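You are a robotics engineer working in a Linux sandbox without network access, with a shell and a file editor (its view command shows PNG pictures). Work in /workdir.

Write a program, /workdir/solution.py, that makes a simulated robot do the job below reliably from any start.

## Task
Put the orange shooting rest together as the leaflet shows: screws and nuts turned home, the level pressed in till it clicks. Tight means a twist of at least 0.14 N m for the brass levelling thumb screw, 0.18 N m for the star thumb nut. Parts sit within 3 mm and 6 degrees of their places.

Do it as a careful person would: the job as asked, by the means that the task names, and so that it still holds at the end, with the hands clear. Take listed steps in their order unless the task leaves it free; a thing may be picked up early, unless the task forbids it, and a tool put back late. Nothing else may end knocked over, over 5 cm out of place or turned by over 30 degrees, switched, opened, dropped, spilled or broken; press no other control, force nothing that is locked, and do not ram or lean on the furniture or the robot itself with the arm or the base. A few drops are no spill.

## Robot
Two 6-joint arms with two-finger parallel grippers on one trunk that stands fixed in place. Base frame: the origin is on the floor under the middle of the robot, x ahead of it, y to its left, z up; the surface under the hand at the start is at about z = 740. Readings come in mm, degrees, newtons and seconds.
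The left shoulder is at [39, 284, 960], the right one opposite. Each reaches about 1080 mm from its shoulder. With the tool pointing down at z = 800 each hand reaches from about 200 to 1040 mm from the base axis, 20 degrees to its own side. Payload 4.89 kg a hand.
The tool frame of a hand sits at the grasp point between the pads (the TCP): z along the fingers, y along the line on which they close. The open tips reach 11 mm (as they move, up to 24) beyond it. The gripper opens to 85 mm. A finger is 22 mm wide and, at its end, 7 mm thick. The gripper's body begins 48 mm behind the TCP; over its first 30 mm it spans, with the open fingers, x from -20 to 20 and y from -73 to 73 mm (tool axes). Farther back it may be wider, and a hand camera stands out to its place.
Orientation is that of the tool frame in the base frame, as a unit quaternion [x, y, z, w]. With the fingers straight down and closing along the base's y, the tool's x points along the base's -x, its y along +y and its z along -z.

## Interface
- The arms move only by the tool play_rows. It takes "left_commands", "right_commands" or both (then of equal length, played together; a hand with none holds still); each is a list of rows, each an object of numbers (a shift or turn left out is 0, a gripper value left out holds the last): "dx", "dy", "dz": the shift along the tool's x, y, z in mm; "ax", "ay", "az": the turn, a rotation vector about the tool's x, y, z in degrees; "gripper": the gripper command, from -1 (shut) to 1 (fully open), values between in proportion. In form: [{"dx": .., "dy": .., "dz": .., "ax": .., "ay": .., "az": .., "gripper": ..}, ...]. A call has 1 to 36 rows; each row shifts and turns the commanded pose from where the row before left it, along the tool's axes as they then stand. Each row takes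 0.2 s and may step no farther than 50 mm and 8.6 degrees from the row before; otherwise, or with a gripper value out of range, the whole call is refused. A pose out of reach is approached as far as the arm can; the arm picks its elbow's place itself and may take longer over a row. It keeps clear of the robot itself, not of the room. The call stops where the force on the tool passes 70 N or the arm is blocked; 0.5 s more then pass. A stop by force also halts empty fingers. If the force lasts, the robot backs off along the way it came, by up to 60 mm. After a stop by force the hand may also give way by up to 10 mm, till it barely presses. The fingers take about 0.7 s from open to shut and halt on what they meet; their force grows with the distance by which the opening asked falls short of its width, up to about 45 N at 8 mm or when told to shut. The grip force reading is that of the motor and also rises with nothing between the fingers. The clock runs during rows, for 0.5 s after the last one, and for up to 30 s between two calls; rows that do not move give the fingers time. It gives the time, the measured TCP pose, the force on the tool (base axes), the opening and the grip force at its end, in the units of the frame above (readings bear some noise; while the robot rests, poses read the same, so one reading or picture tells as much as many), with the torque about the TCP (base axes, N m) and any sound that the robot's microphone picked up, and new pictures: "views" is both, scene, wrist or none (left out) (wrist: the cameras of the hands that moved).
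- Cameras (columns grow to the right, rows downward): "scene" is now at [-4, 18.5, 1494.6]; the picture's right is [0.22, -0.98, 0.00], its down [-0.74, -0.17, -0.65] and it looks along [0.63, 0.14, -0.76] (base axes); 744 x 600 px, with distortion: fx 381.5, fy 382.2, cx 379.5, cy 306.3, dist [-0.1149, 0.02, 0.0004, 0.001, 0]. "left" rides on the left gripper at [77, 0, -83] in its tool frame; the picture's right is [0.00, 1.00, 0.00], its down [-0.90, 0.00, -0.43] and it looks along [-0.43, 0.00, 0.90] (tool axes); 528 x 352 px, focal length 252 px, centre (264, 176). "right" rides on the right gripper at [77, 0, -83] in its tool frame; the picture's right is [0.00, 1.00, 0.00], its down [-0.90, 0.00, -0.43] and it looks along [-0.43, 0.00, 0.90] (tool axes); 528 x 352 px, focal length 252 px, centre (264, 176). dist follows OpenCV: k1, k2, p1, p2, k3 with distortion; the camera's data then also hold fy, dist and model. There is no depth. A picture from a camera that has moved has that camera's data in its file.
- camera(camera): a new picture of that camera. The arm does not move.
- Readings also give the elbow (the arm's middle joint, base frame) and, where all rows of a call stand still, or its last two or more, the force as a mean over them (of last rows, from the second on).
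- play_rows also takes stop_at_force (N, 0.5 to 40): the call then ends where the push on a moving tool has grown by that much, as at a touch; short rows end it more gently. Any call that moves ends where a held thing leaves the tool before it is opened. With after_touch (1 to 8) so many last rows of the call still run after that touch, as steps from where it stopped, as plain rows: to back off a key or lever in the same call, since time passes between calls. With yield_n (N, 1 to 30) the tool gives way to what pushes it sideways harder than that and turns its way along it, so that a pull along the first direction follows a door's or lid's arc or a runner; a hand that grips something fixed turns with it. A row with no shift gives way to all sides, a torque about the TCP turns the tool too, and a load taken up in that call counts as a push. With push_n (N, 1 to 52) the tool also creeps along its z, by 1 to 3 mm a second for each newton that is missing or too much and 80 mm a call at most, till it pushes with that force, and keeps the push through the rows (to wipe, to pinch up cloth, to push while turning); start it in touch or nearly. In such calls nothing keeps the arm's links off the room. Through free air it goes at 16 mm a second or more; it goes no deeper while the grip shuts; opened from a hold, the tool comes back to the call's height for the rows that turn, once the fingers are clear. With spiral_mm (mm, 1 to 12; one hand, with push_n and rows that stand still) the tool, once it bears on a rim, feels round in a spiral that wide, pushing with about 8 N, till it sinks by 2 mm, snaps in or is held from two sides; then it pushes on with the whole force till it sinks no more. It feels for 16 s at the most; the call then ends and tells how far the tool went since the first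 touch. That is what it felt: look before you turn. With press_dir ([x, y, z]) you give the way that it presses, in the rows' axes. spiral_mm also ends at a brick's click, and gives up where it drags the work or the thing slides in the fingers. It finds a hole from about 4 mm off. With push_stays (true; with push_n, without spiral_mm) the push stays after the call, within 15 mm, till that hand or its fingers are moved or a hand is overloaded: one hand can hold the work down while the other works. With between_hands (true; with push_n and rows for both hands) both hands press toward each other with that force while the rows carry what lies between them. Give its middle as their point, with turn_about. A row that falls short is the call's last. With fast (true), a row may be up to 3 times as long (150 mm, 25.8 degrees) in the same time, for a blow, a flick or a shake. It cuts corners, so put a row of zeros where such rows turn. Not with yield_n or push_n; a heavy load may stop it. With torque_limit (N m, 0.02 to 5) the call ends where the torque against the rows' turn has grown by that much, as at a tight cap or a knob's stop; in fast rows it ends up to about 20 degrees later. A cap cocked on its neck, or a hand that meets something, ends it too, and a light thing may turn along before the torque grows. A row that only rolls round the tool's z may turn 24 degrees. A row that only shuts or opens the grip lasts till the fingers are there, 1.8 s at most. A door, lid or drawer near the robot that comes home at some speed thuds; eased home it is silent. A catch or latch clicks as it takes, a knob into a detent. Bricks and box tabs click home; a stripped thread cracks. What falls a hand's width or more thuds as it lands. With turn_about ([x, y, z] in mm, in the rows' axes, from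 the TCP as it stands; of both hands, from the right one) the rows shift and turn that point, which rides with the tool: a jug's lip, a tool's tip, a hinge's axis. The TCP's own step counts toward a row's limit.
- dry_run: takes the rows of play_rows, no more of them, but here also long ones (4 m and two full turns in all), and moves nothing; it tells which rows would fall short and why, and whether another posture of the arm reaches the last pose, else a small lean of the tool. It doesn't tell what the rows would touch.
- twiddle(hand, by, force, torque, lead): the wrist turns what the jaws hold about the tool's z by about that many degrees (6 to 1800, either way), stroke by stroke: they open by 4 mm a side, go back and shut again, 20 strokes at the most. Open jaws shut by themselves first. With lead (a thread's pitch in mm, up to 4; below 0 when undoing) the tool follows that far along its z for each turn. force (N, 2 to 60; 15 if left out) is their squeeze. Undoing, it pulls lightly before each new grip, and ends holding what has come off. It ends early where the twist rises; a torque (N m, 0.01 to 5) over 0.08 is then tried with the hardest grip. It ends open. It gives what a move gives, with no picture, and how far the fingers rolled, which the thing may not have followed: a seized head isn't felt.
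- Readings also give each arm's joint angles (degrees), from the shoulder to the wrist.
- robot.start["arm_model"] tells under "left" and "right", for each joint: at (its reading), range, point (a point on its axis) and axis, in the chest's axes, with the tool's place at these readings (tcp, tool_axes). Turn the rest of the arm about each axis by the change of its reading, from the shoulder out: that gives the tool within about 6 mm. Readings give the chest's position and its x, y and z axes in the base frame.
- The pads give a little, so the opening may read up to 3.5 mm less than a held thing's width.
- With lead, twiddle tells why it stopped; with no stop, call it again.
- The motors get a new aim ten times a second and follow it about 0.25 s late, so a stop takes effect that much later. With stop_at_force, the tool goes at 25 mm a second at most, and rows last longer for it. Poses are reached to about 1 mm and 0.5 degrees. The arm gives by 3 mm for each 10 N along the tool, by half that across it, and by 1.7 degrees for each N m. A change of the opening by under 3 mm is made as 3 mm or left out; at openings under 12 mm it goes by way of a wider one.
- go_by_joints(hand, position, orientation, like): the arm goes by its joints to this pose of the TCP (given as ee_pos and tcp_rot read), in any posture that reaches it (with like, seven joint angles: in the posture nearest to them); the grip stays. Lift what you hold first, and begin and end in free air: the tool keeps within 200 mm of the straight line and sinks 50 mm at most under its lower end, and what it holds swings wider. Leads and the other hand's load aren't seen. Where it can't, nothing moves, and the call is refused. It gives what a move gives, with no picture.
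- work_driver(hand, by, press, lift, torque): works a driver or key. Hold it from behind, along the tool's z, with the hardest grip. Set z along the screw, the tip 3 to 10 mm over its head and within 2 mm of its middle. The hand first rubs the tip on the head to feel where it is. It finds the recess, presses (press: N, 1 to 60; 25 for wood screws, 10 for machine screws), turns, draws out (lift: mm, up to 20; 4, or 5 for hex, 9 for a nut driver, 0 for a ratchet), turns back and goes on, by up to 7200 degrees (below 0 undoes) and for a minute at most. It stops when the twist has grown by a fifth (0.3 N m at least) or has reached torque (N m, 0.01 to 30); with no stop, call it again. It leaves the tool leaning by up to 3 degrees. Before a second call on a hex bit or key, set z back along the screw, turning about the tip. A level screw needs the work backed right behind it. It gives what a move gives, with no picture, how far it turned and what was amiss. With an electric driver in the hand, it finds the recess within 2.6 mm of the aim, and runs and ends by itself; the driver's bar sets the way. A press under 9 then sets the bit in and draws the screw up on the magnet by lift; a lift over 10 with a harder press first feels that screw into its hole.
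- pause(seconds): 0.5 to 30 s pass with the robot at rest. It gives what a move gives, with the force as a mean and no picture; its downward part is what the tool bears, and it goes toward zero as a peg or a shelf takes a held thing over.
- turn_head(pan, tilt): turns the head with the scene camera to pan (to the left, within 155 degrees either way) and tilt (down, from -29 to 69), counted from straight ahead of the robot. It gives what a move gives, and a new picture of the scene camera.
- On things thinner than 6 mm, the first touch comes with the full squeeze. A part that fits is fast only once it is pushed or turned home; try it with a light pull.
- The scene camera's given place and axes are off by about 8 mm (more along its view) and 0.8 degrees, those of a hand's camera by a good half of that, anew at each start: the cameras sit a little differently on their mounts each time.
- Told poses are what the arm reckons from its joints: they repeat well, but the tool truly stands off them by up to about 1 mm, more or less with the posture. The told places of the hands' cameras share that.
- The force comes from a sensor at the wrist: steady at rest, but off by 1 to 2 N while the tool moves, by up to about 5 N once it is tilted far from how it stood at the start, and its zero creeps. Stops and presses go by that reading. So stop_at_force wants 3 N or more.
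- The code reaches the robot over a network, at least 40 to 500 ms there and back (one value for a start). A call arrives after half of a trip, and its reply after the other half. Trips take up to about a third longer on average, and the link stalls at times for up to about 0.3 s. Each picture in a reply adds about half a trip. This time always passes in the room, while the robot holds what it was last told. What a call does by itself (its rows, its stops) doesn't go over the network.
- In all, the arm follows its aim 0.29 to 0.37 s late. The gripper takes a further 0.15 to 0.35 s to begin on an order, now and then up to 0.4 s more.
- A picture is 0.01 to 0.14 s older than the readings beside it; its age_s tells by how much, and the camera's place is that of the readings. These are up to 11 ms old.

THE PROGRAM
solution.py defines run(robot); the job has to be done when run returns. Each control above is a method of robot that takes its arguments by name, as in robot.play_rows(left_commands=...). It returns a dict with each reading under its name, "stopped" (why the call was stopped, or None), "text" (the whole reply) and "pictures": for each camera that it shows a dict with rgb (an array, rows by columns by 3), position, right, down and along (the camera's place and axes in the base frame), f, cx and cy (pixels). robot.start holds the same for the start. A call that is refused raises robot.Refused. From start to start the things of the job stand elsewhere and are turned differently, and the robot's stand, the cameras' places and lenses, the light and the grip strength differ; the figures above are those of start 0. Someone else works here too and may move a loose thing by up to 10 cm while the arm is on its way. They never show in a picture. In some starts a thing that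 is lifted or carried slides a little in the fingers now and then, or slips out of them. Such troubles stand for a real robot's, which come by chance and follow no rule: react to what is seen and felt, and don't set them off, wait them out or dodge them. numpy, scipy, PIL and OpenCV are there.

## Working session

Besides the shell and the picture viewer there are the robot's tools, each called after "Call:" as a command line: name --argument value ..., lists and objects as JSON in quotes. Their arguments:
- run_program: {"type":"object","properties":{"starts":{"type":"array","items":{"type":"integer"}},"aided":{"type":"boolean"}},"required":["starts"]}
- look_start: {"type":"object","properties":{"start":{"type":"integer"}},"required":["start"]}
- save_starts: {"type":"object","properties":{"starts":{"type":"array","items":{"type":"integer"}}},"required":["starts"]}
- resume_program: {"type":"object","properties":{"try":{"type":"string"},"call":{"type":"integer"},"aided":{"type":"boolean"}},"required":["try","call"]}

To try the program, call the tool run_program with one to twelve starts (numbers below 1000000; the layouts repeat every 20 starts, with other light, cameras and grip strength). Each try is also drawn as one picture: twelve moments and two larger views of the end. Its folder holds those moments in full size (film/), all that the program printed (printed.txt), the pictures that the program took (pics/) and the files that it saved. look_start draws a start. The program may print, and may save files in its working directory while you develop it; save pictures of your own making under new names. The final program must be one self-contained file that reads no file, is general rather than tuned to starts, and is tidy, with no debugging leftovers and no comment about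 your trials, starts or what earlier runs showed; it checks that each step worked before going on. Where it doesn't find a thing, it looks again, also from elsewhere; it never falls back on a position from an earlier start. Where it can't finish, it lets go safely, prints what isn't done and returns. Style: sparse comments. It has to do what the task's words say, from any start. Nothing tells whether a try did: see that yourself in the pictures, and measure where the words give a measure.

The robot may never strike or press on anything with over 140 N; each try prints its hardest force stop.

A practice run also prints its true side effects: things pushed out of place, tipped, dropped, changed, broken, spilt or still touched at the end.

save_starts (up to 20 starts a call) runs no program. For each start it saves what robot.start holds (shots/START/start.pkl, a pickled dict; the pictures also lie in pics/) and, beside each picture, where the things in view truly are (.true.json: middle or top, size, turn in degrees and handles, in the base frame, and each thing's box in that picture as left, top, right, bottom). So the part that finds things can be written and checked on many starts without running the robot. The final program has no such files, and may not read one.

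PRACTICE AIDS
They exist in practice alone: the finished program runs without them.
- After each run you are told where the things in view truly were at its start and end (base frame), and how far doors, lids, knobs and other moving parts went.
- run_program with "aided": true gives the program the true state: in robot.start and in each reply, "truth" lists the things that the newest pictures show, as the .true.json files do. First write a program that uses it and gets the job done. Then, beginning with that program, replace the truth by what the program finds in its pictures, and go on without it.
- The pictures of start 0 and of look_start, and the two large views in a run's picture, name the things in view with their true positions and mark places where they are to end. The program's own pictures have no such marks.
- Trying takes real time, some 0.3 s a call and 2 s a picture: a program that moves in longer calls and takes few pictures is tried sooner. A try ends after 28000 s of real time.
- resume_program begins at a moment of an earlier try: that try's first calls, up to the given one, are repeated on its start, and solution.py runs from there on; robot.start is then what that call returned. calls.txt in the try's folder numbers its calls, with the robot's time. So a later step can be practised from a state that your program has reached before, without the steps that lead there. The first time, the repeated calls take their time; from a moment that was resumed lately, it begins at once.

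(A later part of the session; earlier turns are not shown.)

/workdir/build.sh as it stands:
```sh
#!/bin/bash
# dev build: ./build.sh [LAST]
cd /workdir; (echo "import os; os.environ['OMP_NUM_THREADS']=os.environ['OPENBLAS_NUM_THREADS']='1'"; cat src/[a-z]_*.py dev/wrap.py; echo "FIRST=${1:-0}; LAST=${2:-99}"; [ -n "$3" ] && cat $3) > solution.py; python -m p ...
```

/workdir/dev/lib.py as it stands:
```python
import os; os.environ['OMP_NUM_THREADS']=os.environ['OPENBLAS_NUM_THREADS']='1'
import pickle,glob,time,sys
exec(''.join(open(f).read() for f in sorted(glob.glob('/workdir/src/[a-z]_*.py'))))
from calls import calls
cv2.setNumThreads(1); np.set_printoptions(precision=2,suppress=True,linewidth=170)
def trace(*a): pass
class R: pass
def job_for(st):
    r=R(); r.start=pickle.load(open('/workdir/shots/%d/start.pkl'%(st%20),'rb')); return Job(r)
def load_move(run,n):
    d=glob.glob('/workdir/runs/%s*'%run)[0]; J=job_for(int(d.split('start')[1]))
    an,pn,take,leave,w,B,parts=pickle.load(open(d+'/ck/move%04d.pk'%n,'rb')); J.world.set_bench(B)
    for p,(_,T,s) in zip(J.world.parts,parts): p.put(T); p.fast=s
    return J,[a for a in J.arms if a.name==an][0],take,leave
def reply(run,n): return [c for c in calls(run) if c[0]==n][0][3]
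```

```bash
cd /workdir && cat src/e_plan.py dev/wrap.py dev/x1.py dev/sum.sh dev/lg.sh
```

```text
# ---------------------------------------------------------------- planning the grips

BACK = 45.0
BLOCKED = 25.0


class Place:
    """Where a part can be put, counted from the part it goes on, if any.

    It enters the place `depth` above it and is let go up to `drop` above it.
    A part that has to be turned there must be held along its axis.
    """

    def __init__(self, local, parent=None, depth=0.0, drop=0.0, price=0.0, turned=False):
        self.local, self.parent, self.depth, self.drop, self.price, self.turned = local, parent, depth, drop, price, turned

    @property
    def pose(self):
        return self.parent.pose @ self.local if self.parent else self.local


def lift_height(part, pose, world, room):
    """How far the part has to rise from a pose to have this much room all round."""
    solids, points = world.solids([part]), apply(pose, part.kind.points)
    heights = np.arange(0, 130, 4.0)
    clear = clearance(points + heights[:, None, None] * Z, solids, room + 1).min(1) >= room
    return heights[np.argmax(clear)] if clear.any() else 60.0


def ways_in(tools, rise):
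    """The poses that the tool passes on its way in and out."""
    return [tools, tools @ shift(z=-18), tools @ shift(z=-BACK), shift(z=rise / 2) @ tools, shift(z=rise) @ tools]


def hand_room(arm, tools, grip, rise, turned, solids):
    passed = ways_in(tools, rise) + [tools @ turn(Z, a) for a in range(20, 360, 20) if turned]
    return np.min([arm.room(tools, grip.width, solids, 6)] + [arm.room(T, grip.opening, solids, 6) for T in passed], 0)


def grip_costs(arm, part, place, world, grips):
    """For each grip of the part at this place, its cost and the tool pose that goes with it."""
    pose = shift(z=place.drop) @ place.pose
    rise = lift_height(part, pose, world, 8)
    fast = world.solids([p for p in world.parts if p is part or not p.fast])
    loose = [s for p in world.parts if p is not part and not p.fast for s in p.solids]
    tools = pose @ part.kind.spins[:, None] @ np.array([g.pose for g in grips])
    tilt = angle(tools[..., :3, 2], -Z)
    costs = np.where((tilt < 67) & [g.axial or not place.turned for g in grips],
                     [g.cost for g in grips] + (tilt / 40) ** 2 + 6 * tools[..., 2, 1] ** 2, np.inf)
    costs += max(0, -arm.side * pose[1, 3] - 60) / 60
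    for failed in arm.failures:
        alike = np.sum(tools[..., :3, :3] * failed[:3, :3], (2, 3)) > 2.85
        costs += 6 * (alike & (norm(tools[..., :3, 3] - failed[:3, 3]) < 25))
    live = np.isfinite(costs)
    margin = np.min([arm.inverse(poses)[1] for poses in ways_in(tools[live], rise)], 0)
    roll = abs(arm.inverse(tools[live])[0][:, 5])
    costs[live] += np.where(margin > 0, np.maximum(0, 1 - margin / 15) ** 2 * 3 + (roll / 170) ** 2, np.inf)
    best, chosen = np.full(len(grips), np.inf), tools[0].copy()
    widths = np.array([g.width for g in grips])
    while True:
        spin, least = costs.argmin(0), costs.min(0)
        pending = least < best - 0.3
        if not pending.any():
            return best, chosen
        for width in set(widths[pending]):
            g = np.nonzero(pending & (widths == width))[0]
            trial, grip, cost = tools[spin[g], g], grips[g[0]], least[g]
            cost[arm.room(trial, width, fast, 2) < 0.7] = np.inf
            for solids, needed, price in ((fast, 0.7, np.inf), (loose, 2, BLOCKED)):
                live = np.isfinite(cost)
                if live.any():
                    room = hand_room(arm, trial[live], grip, rise, place.turned, solids)
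                    cost[live] += np.where(room < needed, price, np.maximum(0, 4 - room) / 4)
            better = cost < best[g]
            best[g[better]], chosen[g[better]] = cost[better], trial[better]
            costs[spin[g], g] = np.inf


def free_spots(part, world, wishes):
    """Clear places on the table or board, the nearest one to each wish."""
    spots = apply(world.bench, np.mgrid[-380:101:20, -420:421:20, :1].reshape(3, -1).T)
    spots = spots[spots[:, 0] > 420]
    spots[:, 2] = world.floor(spots)
    ring = level(circle(part.kind.shape.radius + 14, sides=8), 0)
    even = np.ptp(world.floor(spots[:, None] + ring), axis=1) < 1
    things = world.solids([part])[3:]
    room = np.min([clearance(spots + (0, 0, z), things, 200) for z in (5, 18, 30, 50)], 0) - part.kind.shape.radius
    works = apply(world.base.pose, [(*foot, 0) for foot in FEET] + [(0, 0, 0)])
    room = np.minimum(room, norm((spots[:, None] - works)[..., :2]).min(1) - 85 - part.kind.shape.radius)
    cramped = np.where(even, 5 * np.maximum(0, 50 - room) + 100 * np.maximum(0, 12 - room), np.inf)
    return spots[sorted({np.argmin(cramped + norm((spots - wish)[:, :2])) for wish in wishes})]


def resting(kind, attitude, spot):
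    pose = shift(*spot) @ placed(attitude, 0) @ shift(*-kind.shape.centre)
    return shift(z=spot[2] - apply(pose, kind.shape.corners)[:, 2].min()) @ pose


def stopovers(part, world, toward):
    """Places where the part can be set down for a new grip, or to be out of the way."""
    kind, places = part.kind, []
    others = [s for p in world.parts if p is not part and not p.fast for s in p.solids]
    for *point, depth in STANDS.get(part.name, []):
        place = Place(shift(*point), world.holders, depth)
        if clearance(apply(shift(z=6) @ place.pose, kind.points), others, 5).min() > 2:
            places.append(place)
    middle = np.array([min(world.bench[0, 3] - 230, 520), 0, 0])
    for spot in free_spots(part, world, [part.centre, middle, (middle + toward) / 2]):
        for tilt in LAYS.get(part.name, []):
            yaws = range(0, 360 if tilt else max(360 // len(kind.symmetry), 45), 45)
            lying = [turn(Z, yaw) @ turn(Y, tilt) for yaw in yaws]
            places += [Place(resting(kind, attitude, spot), price=4 if tilt else 2) for attitude in lying]
    return places


class Reach:
    """How well each arm, with each grip, can get at a part in a place."""

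    def __init__(self, arms, part, place, world, grips=None):
        self.arms, self.part, self.place, self.grips = arms, part, place, grips or part.kind.grips
        self.costs, self.tools = map(np.array, zip(*[grip_costs(arm, part, place, world, self.grips) for arm in arms]))

    def hop(self, other):
        return (self.costs + other.costs).min() + other.place.price + 5


class Move:
    """Taking a part in one place and putting it in another, with one grip."""

    def __init__(self, start, end, total=0.0):
        if not np.isfinite(start.hop(end) + total):
            raise NoGrip('there is no way to grip the %s' % start.part.name)
        a, g = np.unravel_index(np.argmin(start.costs + end.costs), end.costs.shape)
        self.arm, self.part, self.grip, self.place, self.total = start.arms[a], start.part, start.grips[g], end.place, total
        self.take, self.leave = start.tools[a, g], end.tools[a, g]


def plan(arms, part, goals, world):
    """The next move toward one of the goals."""
    grips = part.kind.grips
    start = Reach(arms, part, Place(part.pose), world, grips)
    if not np.isfinite(start.costs).any():
        grips = part.kind.cramped_grips
        start = Reach(arms, part, Place(part.pose), world, grips)
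    ends = [Reach(arms, part, goal, world, grips) for goal in goals]
    ways, stops = [(start.hop(end), end) for end in ends], []
    if min(way[0] for way in ways) > 14 and np.isfinite(start.costs).any() and len(goals) == 1:
        for place in stopovers(part, world, goals[0].pose[:3, 3]):
            if place.price and min(way[0] for way in ways) < 22:
                break
            stops.append(Reach(arms, part, place, world, grips))
            ways.append((start.hop(stops[-1]) + stops[-1].hop(ends[0]), stops[-1]))
        ways += [(start.hop(a) + a.hop(b) + b.hop(ends[0]), a) for a, b in itertools.permutations(stops, 2)]
    total, end = min(ways, key=lambda way: way[0])
    return Move(start, end, total)


def fingertip_poses(part, leans):
    """Poses of the shut hand with its tips on the middle of the part's top."""
    points = apply(part.pose, part.kind.points)
    away = norm((points - part.centre)[:, :2])
    top = np.r_[part.centre[:2], points[away < away.min() + 8, 2].max()]
    tools = np.array([turn(Z, yaw) @ turn(Y, lean) @ DOWN @ turn(Z, roll)
                      for lean in leans for yaw in range(0, 360, 15) for roll in range(0, 360 if lean else 1, 90)])
    corners = carried(tools, Shape(hand_model(0)[0]).corners)
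    lowest = corners[..., 2:] < corners[..., 2:].min(1, keepdims=True) + 0.1
    tools[:, :3, 3] = top - (corners * lowest).sum(1) / lowest.sum(1)
    return tools


def first_clear(arms, tools, shifts, solids):
    """The first of the poses that an arm can hold, with shut fingers, at each of the shifts; or None."""
    found = []
    for arm in arms:
        good = np.min([arm.inverse(shift(*s) @ tools)[1] for s in shifts], 0) > 3
        for s in shifts:
            if good.any():
                good[good] = arm.room(shift(*s) @ tools[good], 0, solids, 3) > 1
        found += [(i, arm, tools[i]) for i in np.nonzero(good)[0][:1]]
    return min(found, key=lambda f: f[0])[1:] if found else None


def plan_drag(arms, part, world):
    """An arm, the pose of its finger tips on the part, and a way along which to drag the part into the open."""
    solids, points = world.solids([part]), apply(shift(z=1.5) @ part.pose, part.kind.points)
    points = points[clearance(points, solids, 1) > 0]
    ways = np.vstack([level(circle(length, sides=24), 0) for length in (25, 60, 100)])
    openness = np.min([clearance(part.centre + ways + z * Z, solids[3:], 80) for z in (3, 30, 60, 100)], 0)
    tools = fingertip_poses(part, (0, 15, 30, 45, 57))
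    tools = tools[clearance(carried(shift(z=3) @ tools, hand_points(0)[0]), part.solids, 2).min(1) > 0]
    tools = tools[np.any([arm.room(tools, 0, solids, 3) > 1 for arm in arms], 0)]
    possible = []
    for way in ways[np.argsort(norm(ways) / 4 - openness)]:
        steps = np.linspace(0, 1, int(norm(way) / 6))[:, None] * way
        if len(tools) and clearance(points + steps[:, None], solids, 1).min() > -1:
            if choice := first_clear(arms, tools, [way, *steps[::2], 14 * Z, way + 14 * Z], solids):
                possible.append((*choice, way))
                spot = part.centre + way
                end = Place(resting(part.kind, part.pose, (*spot[:2], world.floor(spot))))
                if Reach(arms, part, end, world).costs.min() < BLOCKED:
                    return possible[-1]
    if not possible:
        raise Trouble('the %s can be neither gripped nor dragged' % part.name)
    return possible[0]


# ================= dev wrapper
import pickle,os,time,glob,traceback,copy
np.set_printoptions(precision=1,suppress=True,linewidth=200)
CALLS=open('calls.pkl','wb'); LOG=open('log.txt','w',buffering=1); os.makedirs('dbg',exist_ok=True); os.makedirs('ck',exist_ok=True)
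class Spy:
    Refused=Exception
    def __init__(s,r): s.r=r; s.start=r.start; s.n=0; s.t=r.start['time']; s.truth=r.start.get('truth'); s.Refused=r.Refused; s.pics=0
    def __getattr__(s,name):
        f=getattr(s.r,name)
        def call(**k):
            try: r=f(**k)
            except s.r.Refused as e: log('REFUSED',name,e); raise
            s.n+=1; s.t=r.get('time',s.t)
            if r.get('truth'): s.truth=r['truth']
            pickle.dump((s.n,name,k,{a:b for a,b in r.items() if a not in('pictures',)},[(a.aim,a.hold if a.held else None) for a in JOB.arms]),CALLS); CALLS.flush()
            if name=='camera': s.pics+=1; return r
            h='left' if 'left_commands' in k or k.get('hand')=='left' else 'right'
            rows=k.get(h+'_commands',[]); o={a:(np.round(b,2).tolist() if isinstance(b,list) else b) for a,b in k.items() if 'commands' not in a}
            extra=' | '.join(l for l in r['text'].split('\n') if l.strip() and not re.match(r'(time|left_|right_|chest|head|truth|\w+ joints allow|stops so far)',l))
            extra=re.sub(r'stopped in row (\d+) \(\w+ hand\):',r'STOP\1',extra).replace('the force on the tool changed by as much as was asked','touch'); extra=re.sub(r'; the commanded pose[^|]*','',extra)
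            if o.get('stop_at_force') and not r['stopped']: return r
            if o or r['stopped'] or extra or "'gripper': -1" in str(rows):
                log('   .',name[:4],h[0],len(rows),o or '',np.array(r[h+'_ee_pos']),'F',np.array(r[h+'_wrist_force']),'gap',r[h+'_finger_gap'],extra[:330])
            return r
        return call
SPY=None; JOB=None
def log(*a): print('%d %.0f'%(SPY.n,SPY.t),*a,file=LOG)
def overlay(v,items,centre,k=2,box=(360,300)):
    im=cv2.resize((255*np.clip(v.image[:,:,::-1],0,1)**1.5).astype(np.uint8),None,fx=k,fy=k,interpolation=cv2.INTER_CUBIC)
    for sh,T in items:
        P,uv=v.outline(sh,T)[:2]
        for p,s in zip((uv+.5)*k-.5,v.sees(P)):
            if 0<p[0]<im.shape[1] and 0<p[1]<im.shape[0]: cv2.circle(im,(int(round(p[0])),int(round(p[1]))),1,(0,255,0) if s else (255,0,255),-1)
    c=np.clip(v.project(np.array(centre,float))[0]*k,0,v.size*k-1)
    return np.ascontiguousarray(cv2.getRectSubPix(im,box,tuple(map(float,c)))[::-1,::-1])
def shot(tag,v,sh,T,c=None):
    im=overlay(v,[(sh,T)],apply(T,sh.centre) if c is None else c,2 if sh.radius<45 or c is not None else 1)
    cv2.putText(im,'%d %s'%(SPY.n,tag),(3,14),0,0.5,(0,255,255),1)
    n=len(os.listdir('dbg')); cv2.imwrite('dbg/%04d_%03d_%s.jpg'%(SPY.n,n,tag.replace(' ','_')),im)
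NAME=dict(base='xx',holders='xx',screw='levelling',level='spirit',ring='thrust ring',wheel='height wheel',column='column',cradle='cradle',jaw='jaw',washer='washer',nut='thumb nut',bag='bag',pin='stop pin')
def truth_of(part,T):
    k=part.kind; c=apply(T,(k.shape.corners.min(0)+k.shape.corners.max(0))/2)
    ts=[t for t in SPY.truth or [] if NAME[part.name] in t['name']]
    if not ts: return ''
    t=min(ts,key=lambda t:norm(c-t['centre'])); return 'true d%s tilt %d/%.0f yaw %d'%(c-t['centre'],t['tilt'],angle(T[:3,2],Z),t['yaw'])
def brief(T):
    L=inv(JOB.world.bench)@T; return '%s tilt %.0f yaw %.0f'%(L[:3,3],angle(L[:3,2],Z),np.degrees(np.arctan2(L[1,0],L[0,0])))
def delta(T,E,frame):
    D=inv(frame)@T@inv(E)@frame; return '%s %s'%(D[:3,3],rotvec(D))
def trace(what,*a):
    if what=='reach':
        p,v,T,q=a; log('reach',p.name,'q %.2f'%q,T[:3,3]-p.pose[:3,3],truth_of(p,T)); shot('reach '+p.name,v,p.kind.shape,T)
    elif what=='hold':
        p,v,s,f,E,fr=a; log('still',p.name,'q %.2f'%s[2],delta(s[0],E,fr),truth_of(p,s[0])); shot('still '+p.name,v,p.kind.shape,s[0])
        if f[2]>s[2]+.05: log('SLID?',p.name,'q %.2f'%f[2],delta(f[0],E,fr),truth_of(p,f[0])); shot('slid '+p.name,v,p.kind.shape,f[0])
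    elif what=='guide':
        sh,v,T,q,E,fr=a; log(what,delta(T,E,fr),'q %.2f'%q if q else ''); shot(what,v,sh,T,fr[:3,3]+(0,0,15))
    elif what=='move':
        m,o=a; log('MOVE',m.part.name,m.arm.name,'w %.0f lean %d'%(m.grip.width,m.grip.lean),'tilt %.0f>%.0f'%(angle(m.take[:3,2],-Z),angle(m.leave[:3,2],-Z)),'from',brief(m.part.pose),'to',brief(m.place.pose),'BLOCKED by '+o.name if o else ''); pickle.dump((m.arm.name,m.part.name,m.take,m.leave,m.grip.width,JOB.world.bench,[(p.name,p.pose,p.fast) for p in JOB.world.parts]),open('ck/move%04d.pk'%SPY.n,'wb'))
    elif what=='seated':
        p,pl=a; log('SEATED',p.name,brief(p.pose),'misfit %.1f %.1f'%p.kind.misfit(p.pose,pl.pose),(inv(pl.pose)@p.pose)[:3,3],truth_of(p,p.pose))
    elif what=='kept':
        p,V,k,n=a; log('  study',p.name,'kept %.0f %.2f'%k[1:],brief(k[0]),'| anew %.0f %.2f'%n[1:],brief(n[0]),truth_of(p,k[0]))
    elif what=='trouble': log('TROUBLE',*a)
    else: log(what,*[round(x,1) if isinstance(x,float) else x for x in a])
_rec=recognise
def recognise(kind,views,centre,span,world,thorough=True):
    T,e,q=_rec(kind,views,centre,span,world,thorough); near=min(norm(v.eye-centre) for v in views)<260
    if near:
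        for v in views: shot('rec %s %.2f'%(kind.name,q),v,kind.shape,T)
    return T,e,q
def save(job,i):
    W=job.world
    st=dict(i=i,n=SPY.n,t=SPY.t,bench=W.bench,parts=[(p.name,p.pose,p.fast) for p in W.parts],arms=[(a.mount,a.bias,a.grey,a.aim) for a in job.arms],key=[a.reply[a.name+'_ee_pos'] for a in job.arms])
    pickle.dump(st,open('ck/%04d.pkl'%SPY.n,'wb')); log('=== checkpoint step',i,'call',SPY.n,'pics',SPY.pics,'cpu %.0f'%time.process_time())
def restore(job):
    r=job.robot.start; best=None
    for f in glob.glob('/workdir/runs/*/ck/*.pkl'):
        st=pickle.load(open(f,'rb')); d=abs(st['t']-r['time'])*.05+sum(norm(np.subtract(k,r[a.name+'_ee_pos'])) for k,a in zip(st['key'],job.arms))
        if best is None or d<best[0]: best=d,st,f
    d,st,f=best; SPY.n=st['n']; log('restored',f,d); job.world.set_bench(st['bench'])
    P=job.world.parts[-len(st['parts']):]
    for p,(n,T,seat) in zip(P,st['parts']): p.put(T); p.fast=seat
    for p in P:
        if p.fast and p.name not in('base','holders'): job.world.named([s[1] for s in STEPS if s[0]==p.name][0])[0].riders.append(p)
    for a,(m,b,g,aim) in zip(job.arms,st['arms']): a.mount,a.bias,a.grey=m,b,g; a.note(r); a.aim=aim
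    return st['i']
TEST=None
def run(robot):
    global SPY,JOB
    SPY=Spy(robot); job=JOB=Job(SPY)
    try:
        if robot.start['time']>1: first=restore(job)
        else:
            job.lookout.set_up(); first=FIRST
            log('bench',job.world.bench[:3,3],*[np.r_[a.mount[:3,3],rotvec(a.mount),a.bias] for a in job.arms])
        if TEST: TEST(job)
        for i,step in enumerate(job.seats):
            if first<=i<LAST:
                save(job,i); job.fit(*step)
        save(job,min(LAST,16))
    except Exception: log(traceback.format_exc()[-1500:]); print('FAILED')
    job.withdraw()
def TEST(job):
    if job.robot.start['left_ee_pos'][0] and abs(job.world.bench[1,3]-20)>25: return
    for name in ('washer','ring'):
        p=job.world.named(name)[0]
        for k in range(3):
            try:
                spot=free_spots(p,job.world,[p.centre])[0]
                job.bring(p,[Place(resting(p.kind,np.eye(4),spot),drop=4)],[None])
            except Trouble as t: log('TROUBLE',t); job.recover()
#!/bin/bash
for d in /workdir/runs/$1*; do echo "$(basename $d): $(grep '===' $d/log.txt | tail -1)"; grep -E "TROUBLE|Error|Trouble:|REFUSED|heard: (thud|crack)|limit at" $d/log.txt | awk '{k=$0; sub(/^[0-9]+ [0-9]+ /,"",k); if(k!=p) print "   " $0; p=k}' | cut -c1-130 | head -${N:-8}; done
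#!/bin/bash
# lg.sh RUN a b [grep]
awk -v a=$2 -v b=$3 '$1>=a && $1<=b' /workdir/runs/$1*/log.txt | grep -E "${4:-.}" | sed -E "s/'press_dir': \[[^]]*\],? ?//; s/\| anew.*(true)/\1/; s/ +/ /g; s/the (left|right) tool went since the first touch/went/; s/it sank and bears again, or is held from two sides/sank/" | cut -c1-${W:-190}
```

```bash
cd /workdir && cat src/b_models.py
```

```text
# ---------------------------------------------------------------- the hand

CAMERA = shift(77, 0, -83) @ turn(Y, -25.5) @ turn(Z, 90)
DOWN = turn(Y, 180)
OPEN = 85.0


def tip_reach(gap):
    """How far the finger tips reach beyond the TCP."""
    return np.sqrt(57.5 ** 2 - (gap / 2 - 5.7) ** 2) - 33


def link(a, b, half):
    along = unit(np.subtract(b, a)) * half
    across = np.array([-along[1], along[0]])
    return [a - 0.7 * along - across, b + 0.7 * along - across, b + 0.7 * along + across, a - 0.7 * along + across]


@functools.cache
def hand_model(gap):
    """The solids of the fingers and of the rest of the hand, in the tool frame."""
    tip, y = tip_reach(gap), gap / 2
    pivot = np.array([y + 7.5, tip - 44.5])
    knuckle = pivot + (18, -6.5)
    crank = np.arctan2(pivot[1] + 77.5, pivot[0] - 13.2) - 0.99
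    elbow = np.array([30.6 + 31.7 * np.cos(crank), -83.5 + 31.7 * np.sin(crank)])

    def pair(outline, half):
        return [slab([(k * a, b) for a, b in outline], -half, half, 'black').moved(turn(Z, 90)) for k in (1, -1)]

    fingers = pair(rectangle(y, y + 7.5, tip - 37.5, tip), 11)
    fingers += pair([(y + 7, tip - 3), (y + 12, tip - 3), (y + 14, tip - 20), (y + 14, tip - 40), (y + 7, tip - 40)], 8)
    body = pair(link(np.array([13.2, -77.5]), pivot, 6), 19.5) + pair(link(pivot, knuckle, 6), 13.5)
    body += pair(link(knuckle, elbow, 6), 13.5) + pair(link(np.array([30.6, -83.5]), elbow, 6), 9)
    body += [Solid(level(rectangle(-16, 16, -42, 42), -80), level(rectangle(-16, 16, -20, 20), -48), 'black'),
             box(-16, 16, -42, 42, -98, -80, 'black'), box(-55, -20, -17, 17, -122, -83, 'black'),
             box(-16, 16, -16, 16, -28, 0, 'black').moved(CAMERA), rod(39, -190, -96, 'black')]
    return fingers, body


@functools.cache
def hand_points(gap):
    """Surface samples of the hand, and the room that each one needs."""
    fingers, body = hand_model(gap)
    fine = np.vstack([Shape(fingers, step=5).skin[0][:, :3], Shape(fingers, step=4).edges[:, :3],
                      fingers[0].corners, fingers[1].corners])
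    coarse = np.vstack([s.skin(14)[::1 if len(s.low) < 9 else 2, :3] for s in body] + [s.corners for s in body])
    return np.vstack([fine, coarse]), np.r_[np.zeros(len(fine)), np.full(len(coarse), 4.0)]


# ---------------------------------------------------------------- the bench, in the frame of the tripod base

TABLE = -12.0
FEET = [(125 * np.cos(a), 125 * np.sin(a)) for a in np.radians([60, -60, 180])]
FOOT_TOP, LEVEL_X, LEVEL_TOP, HUB_TOP, POST_TOP = 26.0, -75.0, 43.5, 56.0, 72.0
RACK_HOLES, RACK_TOP = [(-145, 265), (-145, 327.5), (-145, 390)], 34.0
# Where a part stands in its holder and how deep, and the tilts at which it can be laid down.
STANDS = {'ring': [(-45, 215, 10, 5)], 'wheel': [(-35, 345, 8, 6)], 'pin': [(85, 345, 5.5, 18)],
          'column': [(75, 220, 3.5, 50.5)], 'washer': [(-80, -385, 12, 5), (-135, -385, 12, 5)],
          'screw': [(x, y, 4, 30) for x, y in RACK_HOLES]}
LAYS = {'screw': [72], 'level': [0, 90], 'wheel': [0], 'column': [0, 77], 'cradle': [0], 'jaw': [0, 90, -55],
        'nut': [0, -90], 'bag': [0], 'pin': [85]}

TRIPOD = Shape(
    [rod(29.8, 3, HUB_TOP, 'orange'), rod(16.7, HUB_TOP, POST_TOP, 'steel'), rod(11.4, 28, LEVEL_TOP, 'orange', LEVEL_X)]
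    + [rod(15.8, 0, FOOT_TOP, 'orange', x, y) for x, y in FEET]
    + [slab([(20, 3), (117, 3), (117, 20.5), (20, 41.5)], -11.5, 11.5, 'orange').moved(turn(Z, a)) for a in (60, -60, 180)],
    [Mark(rectangle(-9.2, 9.2, -9.2, 9.2), POST_TOP), Mark(circle(5.3, LEVEL_X), LEVEL_TOP)]
    + [Mark(circle(4.3, x, y), FOOT_TOP) for x, y in FEET], step=3.5)
HOLDERS = Shape(
    [box(-159.8, -130.2, 245.2, 409.8, 0, RACK_TOP, 'wood'), box(-133.8, -116.2, 151.2, 168.8, 0, 12, 'wood'),
     box(57.2, 92.8, 202.2, 237.8, 0, 54, 'wood'), box(73.2, 96.8, 333.2, 356.8, 0, 23.5, 'wood')]
    + [box(-2.3, 45.3, y - 6, y + 6, 0, 35, 'wood') for y in (-260, -380)]
    + [rod(2.6, 0, 11, 'wood', -135, y) for y in (-70, 70)],
    [Mark(circle(4.4, x, y), RACK_TOP) for x, y in RACK_HOLES]
    + [Mark(circle(5.4, -125, 160), 12), Mark(rectangle(65.3, 84.7, 210.3, 229.7), 54)], step=3.5)
POSTS = ([rod(21, 0, 10, 'wood', -45, 215), rod(16, 10, 15, 'wood', -45, 215),
          rod(21, 0, 8, 'wood', -35, 345), rod(16, 8, 14, 'wood', -35, 345)]
         + [rod(r, 0, top, 'wood', x, -385) for x in (-80, -135) for r, top in ((5.8, 12), (3, 17))])
BOARD = box(-178, 128, -428, 428, TABLE, -0.5, 'wood')
MAT = box(-177, 127, -427, 427, -1, 0, 'board')
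TOP = box(-440, 370, -490, 1400, TABLE - 60, TABLE, 'wood')
SURROUNDINGS = [slab([(140, TABLE), (340, TABLE), (290, 260), (273, 260), (140, 0)], -217, 217, None),
                box(-180, 130, 438, 1400, TABLE, 2, None), box(-110, 130, 505, 1400, TABLE, 110, None),
                box(15, 55, 452, 505, TABLE, 135, None), box(70, 125, 480, 505, TABLE, 100, None),
                slab([(135, TABLE), (340, TABLE), (290, 260), (268, 260), (135, 0)], 580, 1400, None),
                box(385, 500, -2000, 2000, -750, 1500, None)]


# ---------------------------------------------------------------- the parts

def spins(count):
    return [turn(Z, 360 * k / count) for k in range(count)]


class Grip:
    """The tool's pose in a part's frame when the pads close on `width` at `point`.

    They close along `across`; the fingers lean by `lean` from the part's -z, reach `depth` past the point
    and stand `aside` from it.
    """

    def __init__(self, point, across, width, depth, lean, aside, flip, cost):
        self.width, self.lean, self.cost, self.point = width, lean, cost, np.array(point, float)
        self.opening, self.axial = min(round(width) + 13, 85), lean == 0 and point[2] > 20
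        self.flat = lean == 0 and 0 < point[2] - depth < 2.1
        self.pose = (shift(*point) @ turn(Z, across - 90) @ DOWN @ turn(Y, lean)
                     @ shift(aside, 0, depth - tip_reach(width)) @ turn(Z, flip))

    def cramped(self, aside):
        """The same grip for a tight spot: opened less, and moved aside."""
        grip = copy.copy(self)
        grip.opening, grip.pose = round(self.width) + 7, self.pose @ shift(aside)
        grip.axial, grip.cost = self.axial and not aside, self.cost + abs(aside) / 4
        return grip


def grips(point, across, width, depth, leans=range(-165, 181, 15), cost=0.0, asides=(0,)):
    return [Grip(point, across, width, depth, lean, aside, flip, cost + abs(aside) / 4)
            for lean in leans for aside in asides for flip in (0, 180) if lean or not aside]


def end_grips(height, width, depth, cost):
    """Grips that close along the part's axis."""
    found = grips((0, 0, 0), 90, width, depth, [0], cost)
    for grip in found:
        grip.pose, grip.point = shift(z=height) @ turn(X, 90) @ grip.pose, height * Z
    return found


class Kind:
    """A sort of part: its shape, its symmetry, how it can lie and how it can be held."""

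    def __init__(self, name, solids, marks, symmetry, rests, holds, wobble=28):
        self.name, self.symmetry, self.holds = name, np.array(symmetry), holds
        self.shape = Shape(solids, marks, step=2.0 if Shape(solids).radius < 40 else 3.0)
        self.rough = Shape(solids, marks, step=max(3.0, self.shape.radius / 9))
        self.rests, self.wobble = rests, wobble
        self.spins = self.symmetry[:1] if name == 'wheel' else self.symmetry

    def admits(self, grip):
        """Whether the open hand can come in without touching the part."""
        points, needs = hand_points(grip.opening)
        way = np.array([grip.pose @ shift(z=-back) for back in (0, 8, 20, 35)])
        return (clearance(carried(way, points), self.shape.solids, 8) - needs / 2).min() > 0.3

    def grips(self):
        return list(filter(self.admits, self.holds))

    def cramped_grips(self):
        return list(filter(self.admits, [grip.cramped(aside) for grip in self.holds for aside in (0, -3, 3)]))

    def points(self):
        return np.vstack([self.rough.edges[:, :3], self.rough.skin[0][:, :3]])

    def nearest(self, place, pose):
        """The place, spun by the part's symmetry to lie nearest to the pose."""
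        if len(self.symmetry) == 24:
            return placed(swing(pose[:3, 2], place[:3, 2]) @ pose, place[:3, 3])
        return max(place @ self.symmetry, key=lambda T: np.sum(T[:3, :3] * pose[:3, :3]))

    def misfit(self, pose, place):
        """How far, in mm and degrees, a pose is from a place."""
        place = self.nearest(place, pose)
        return norm(apply(pose, self.shape.centre) - apply(place, self.shape.centre)), norm(rotvec(inv(place) @ pose))


def make_kinds():
    upright, flipped, side = np.eye(4), turn(Y, 180), turn(Y, 90)
    half = range(0, 181, 15)
    star = np.array([(r * np.cos(a), r * np.sin(a)) for k in range(5) for d, r in ((-7, 13.8), (0, 14.4), (7, 13.8))
                     for a in [np.radians(72 * k + d)]])
    spoke = moved([rod(4, 22, 38, 'steel'), rod(6.7, 38, 53.8, 'black')], shift(z=7) @ turn(Y, 90))
    ear = [(21.2, 34.5), (44.2, 34.5), (44.2, 50), (41, 54.5), (32, 54.5), (27, 51)]
    kinds = [
        Kind('base', TRIPOD.solids, TRIPOD.marks, spins(1), [upright], []),
        Kind('holders', HOLDERS.solids, HOLDERS.marks, spins(1), [upright], []),
        Kind('screw', [rod(3.8, 0.5, 30, 'steel'), rod(7.6, 30, 35.7, 'brass'), rod(14.45, 35.7, 46.5, 'brass')], [],
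             spins(24), [upright, turn(Y, 72), side, flipped], grips((0, 0, 41), 90, 30, 6, half, asides=(0, 5))
             + end_grips(23.5, 46.5, 5, 2) + end_grips(41, 11, -8.5, 3)),
        Kind('level', [rod(5, 0, 8, 'black'), rod(10.9, 8, 19.2, 'black')], [Mark(circle(9.1), 19.2, 'green')],
             spins(24), [upright, side, turn(Y, 55), flipped], grips((0, 0, 13.5), 90, 22, 4, half, asides=(0, -6, 6))
             + grips((0, 0, 16), 90, 22, 2.5, half[2:5], 1) + grips((0, 0, 8.5), 90, 22, 2.5, half[8:11], 1)
             + end_grips(9.6, 19.4, 4, 2)),
        Kind('ring', [rod(26.7, 0, 4, 'brass')], [Mark(circle(17.8), 4), Mark(circle(17.8), 0, up=-1)],
             spins(24), [upright], grips((0, 0, 2), 90, 54, 4, half[:4]) + grips((0, 0, 2), 90, 54, 0, [0], 5)),
        Kind('wheel', [rod(25.8, 0, 14, 'steel')] + [s for a in (-90, 30, 150) for s in moved(spoke, turn(Z, a))],
             [Mark(circle(17.8), 14), Mark(circle(17.8), 0, up=-1)], spins(3), [upright],
             [g for a in (0, 120, 240) for g in grips(apply(turn(Z, a), (0, -5, 7)), a, 52, 4.5, range(-30, 31, 15))]),
        Kind('column', [box(-8.7, 8.7, -8.7, 8.7, 0, 93.7, 'steel'), rod(21.8, 50.5, 56.2, 'black')], [],
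             spins(4), [upright, turn(Y, 77), turn(Y, 77) @ turn(Z, 45), turn(Y, 109), flipped],
             grips((0, 0, 80), 90, 17.6, 9, half) + grips((0, 0, 18), 90, 17.6, 7, half, 1)
             + [g for a in half[:6] for g in grips((0, 0, 53), a, 44, 6, half[2:10] if a else half, 3 if a else 2)]),
        Kind('cradle', [rod(17.7, 0, 30.3, 'black'), box(-28.4, 28.4, -85.6, 85.6, 30.3, 38, 'black'),
                        box(26.3, 28.4, -85.6, 85.6, 38, 41.6, 'black'), box(-28.4, -26.3, -85.6, 85.6, 38, 41.6, 'black'),
                        box(20, 75.8, -7.8, 7.8, 30.3, 34, 'black'), rod(7.7, 30.3, 55.8, 'black', 75.8)]
             + [rod(2.7, 38, 58, 'steel', 0, y) for y in (-68, 68)], [Mark(circle(4.3, 75.8), 55.8)],
             spins(1), [upright, flipped, turn(Y, -90)],
             [g for y, cost in ((23, 0), (-23, 0), (40, 1), (-40, 1)) for g in grips((0, y, 36), 0, 57, 8, cost=cost)]),
        Kind('jaw', [box(-17, 21.5, -24.8, 24.8, 0, 3.4, 'steel'), box(18.2, 21.5, -24.8, 24.8, 3.4, 27.8, 'steel')],
             [Mark(circle(3.2), 3.4, 'hole'), Mark(circle(3.2), 0, 'hole', -1)],
             spins(1), [upright, side, turn(X, 90), turn(X, -90), turn(Y, -147)],
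             grips((19.85, 0, 22), 0, 3.4, 5, range(-60, 61, 15)) + grips((19.85, 0, 18), 90, 50, 8, cost=1)
             + grips((-8, 0, 1.7), 90, 50, 3, cost=2)),
        Kind('washer', [rod(9.8, 0, 3, 'white')], [Mark(circle(3.5), 3), Mark(circle(3.5), 0, up=-1)],
             spins(24), [upright], grips((0, 0, 1.5), 90, 20, 3.5, half[:5], asides=(0, -6, 6))
             + grips((0, 0, 1.5), 90, 20, -0.5, [0], 5), 42),
        Kind('nut', [rod(7.1, 0, 21, 'black'), prism(star, 21, 33, 'black')], [],
             spins(5), [upright, turn(Y, -90), turn(Y, -72), flipped],
             grips((0, 0, 27), 0, 28, 3.5, half[:1]) + grips((0, 0, 27), 90, 28, 3, cost=1)
             + grips((0, 0, 9), 90, 14.4, 3, cost=2) + end_grips(16.5, 33, 4, 2)),
        Kind('bag', [box(-44.2, 44.2, -24.4, 24.4, 0, 34.5, 'leather')]
             + [slab([(k * x, z) for x, z in ear], -24.4, 24.4, 'leather') for k in (1, -1)], [],
             spins(2), [upright, turn(X, 90), side, flipped],
             grips((0, 0, 22), 90, 50, 7), 14),
        Kind('pin', [rod(3.9, 0, 62, 'steel'), rod(5.9, 18, 20.5, 'steel'), rod(8.8, 62, 80.2, 'red'),
                     Solid(level(circle(8.8), 80.2), level(circle(6), 83.3), 'red')], [],
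             spins(24), [upright, turn(Y, 85), flipped], grips((0, 0, 72), 90, 18, 7, half)),
    ]
    return {k.name: k for k in kinds}


KINDS = make_kinds()


class Part:
    def __init__(self, name, fast=False):
        self.kind, self.name, self.fast = KINDS[name], name, fast
        self.pose, self.solids, self.views, self.riders = None, [], [], []

    def put(self, pose):
        """Sets the pose; whatever sits on the part goes along."""
        for rider in self.riders:
            rider.put(pose @ inv(self.pose) @ rider.pose)
        if pose is not None and len(self.kind.symmetry) == 24:
            across = np.cross(Z, pose[:3, 2]) if abs(pose[2, 2]) < 0.99 else Y
            pose = pose @ turn(Z, np.degrees(np.arctan2(-across @ pose[:3, 0], across @ pose[:3, 1])))
        self.pose, self.views = pose, []
        self.solids = [] if pose is None else moved(self.kind.shape.solids, pose)

    @property
    def centre(self):
        return apply(self.pose, self.kind.shape.centre)

    @property
    def load(self):
        return [part for rider in self.riders for part in (rider, *rider.load)]


class World:
    """Where the bench and the parts are believed to be."""

    def __init__(self):
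        names = 'screw screw screw level ring wheel column cradle jaw jaw washer washer nut nut bag pin'
        self.base, self.holders = Part('base', True), Part('holders', True)
        self.parts = [self.base, self.holders] + [Part(name) for name in names.split()]
        self.bench, self.fixed, self.unseen = None, [], []

    def set_bench(self, pose):
        self.bench, self.fixed = pose, moved([TOP, BOARD, MAT] + POSTS + SURROUNDINGS, pose)
        self.base.put(pose)
        self.holders.put(pose)

    def named(self, name):
        return [part for part in self.parts if part.name == name]

    def solids(self, without=()):
        return self.fixed + self.unseen + [s for p in self.parts if p not in without for s in p.solids]

    def floor(self, points):
        """The height of the board or table under each point."""
        local = apply(inv(self.bench), points)
        on_board = (local[..., :2] > BOARD.least[:2]).all(-1) & (local[..., :2] < BOARD.most[:2]).all(-1)
        return self.bench[2, 3] + np.where(on_board, 0, TABLE)
```

```bash
cd /workdir && ./build.sh && cd dev && timeout 500 python p3.py 0 9 2>&1 | tail -50 | cut -c1-170
```

```text
built
0 {scr l w30 l45 t45>45 | axial 0} {scr l w30 l60 t21>60 | axial 0} {scr l w30 l60 t21>60 | axial 0} lev:lt1>0 rin:lt0>0 whe:lt0>0 col:lt1>0 cra:rt14>0 jaw:lt19>0 {jaw r 
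9 {scr l w30 l30 t42>30 | axial 0} {scr r w30 l30 t43>30 | axial 0} {scr l w30 l60 t19>60 | axial 0} {lev l w22 l135 t45>45 lay | lev r w22 l45 t45>45} rin:lt1>0 whe:lt0>
```

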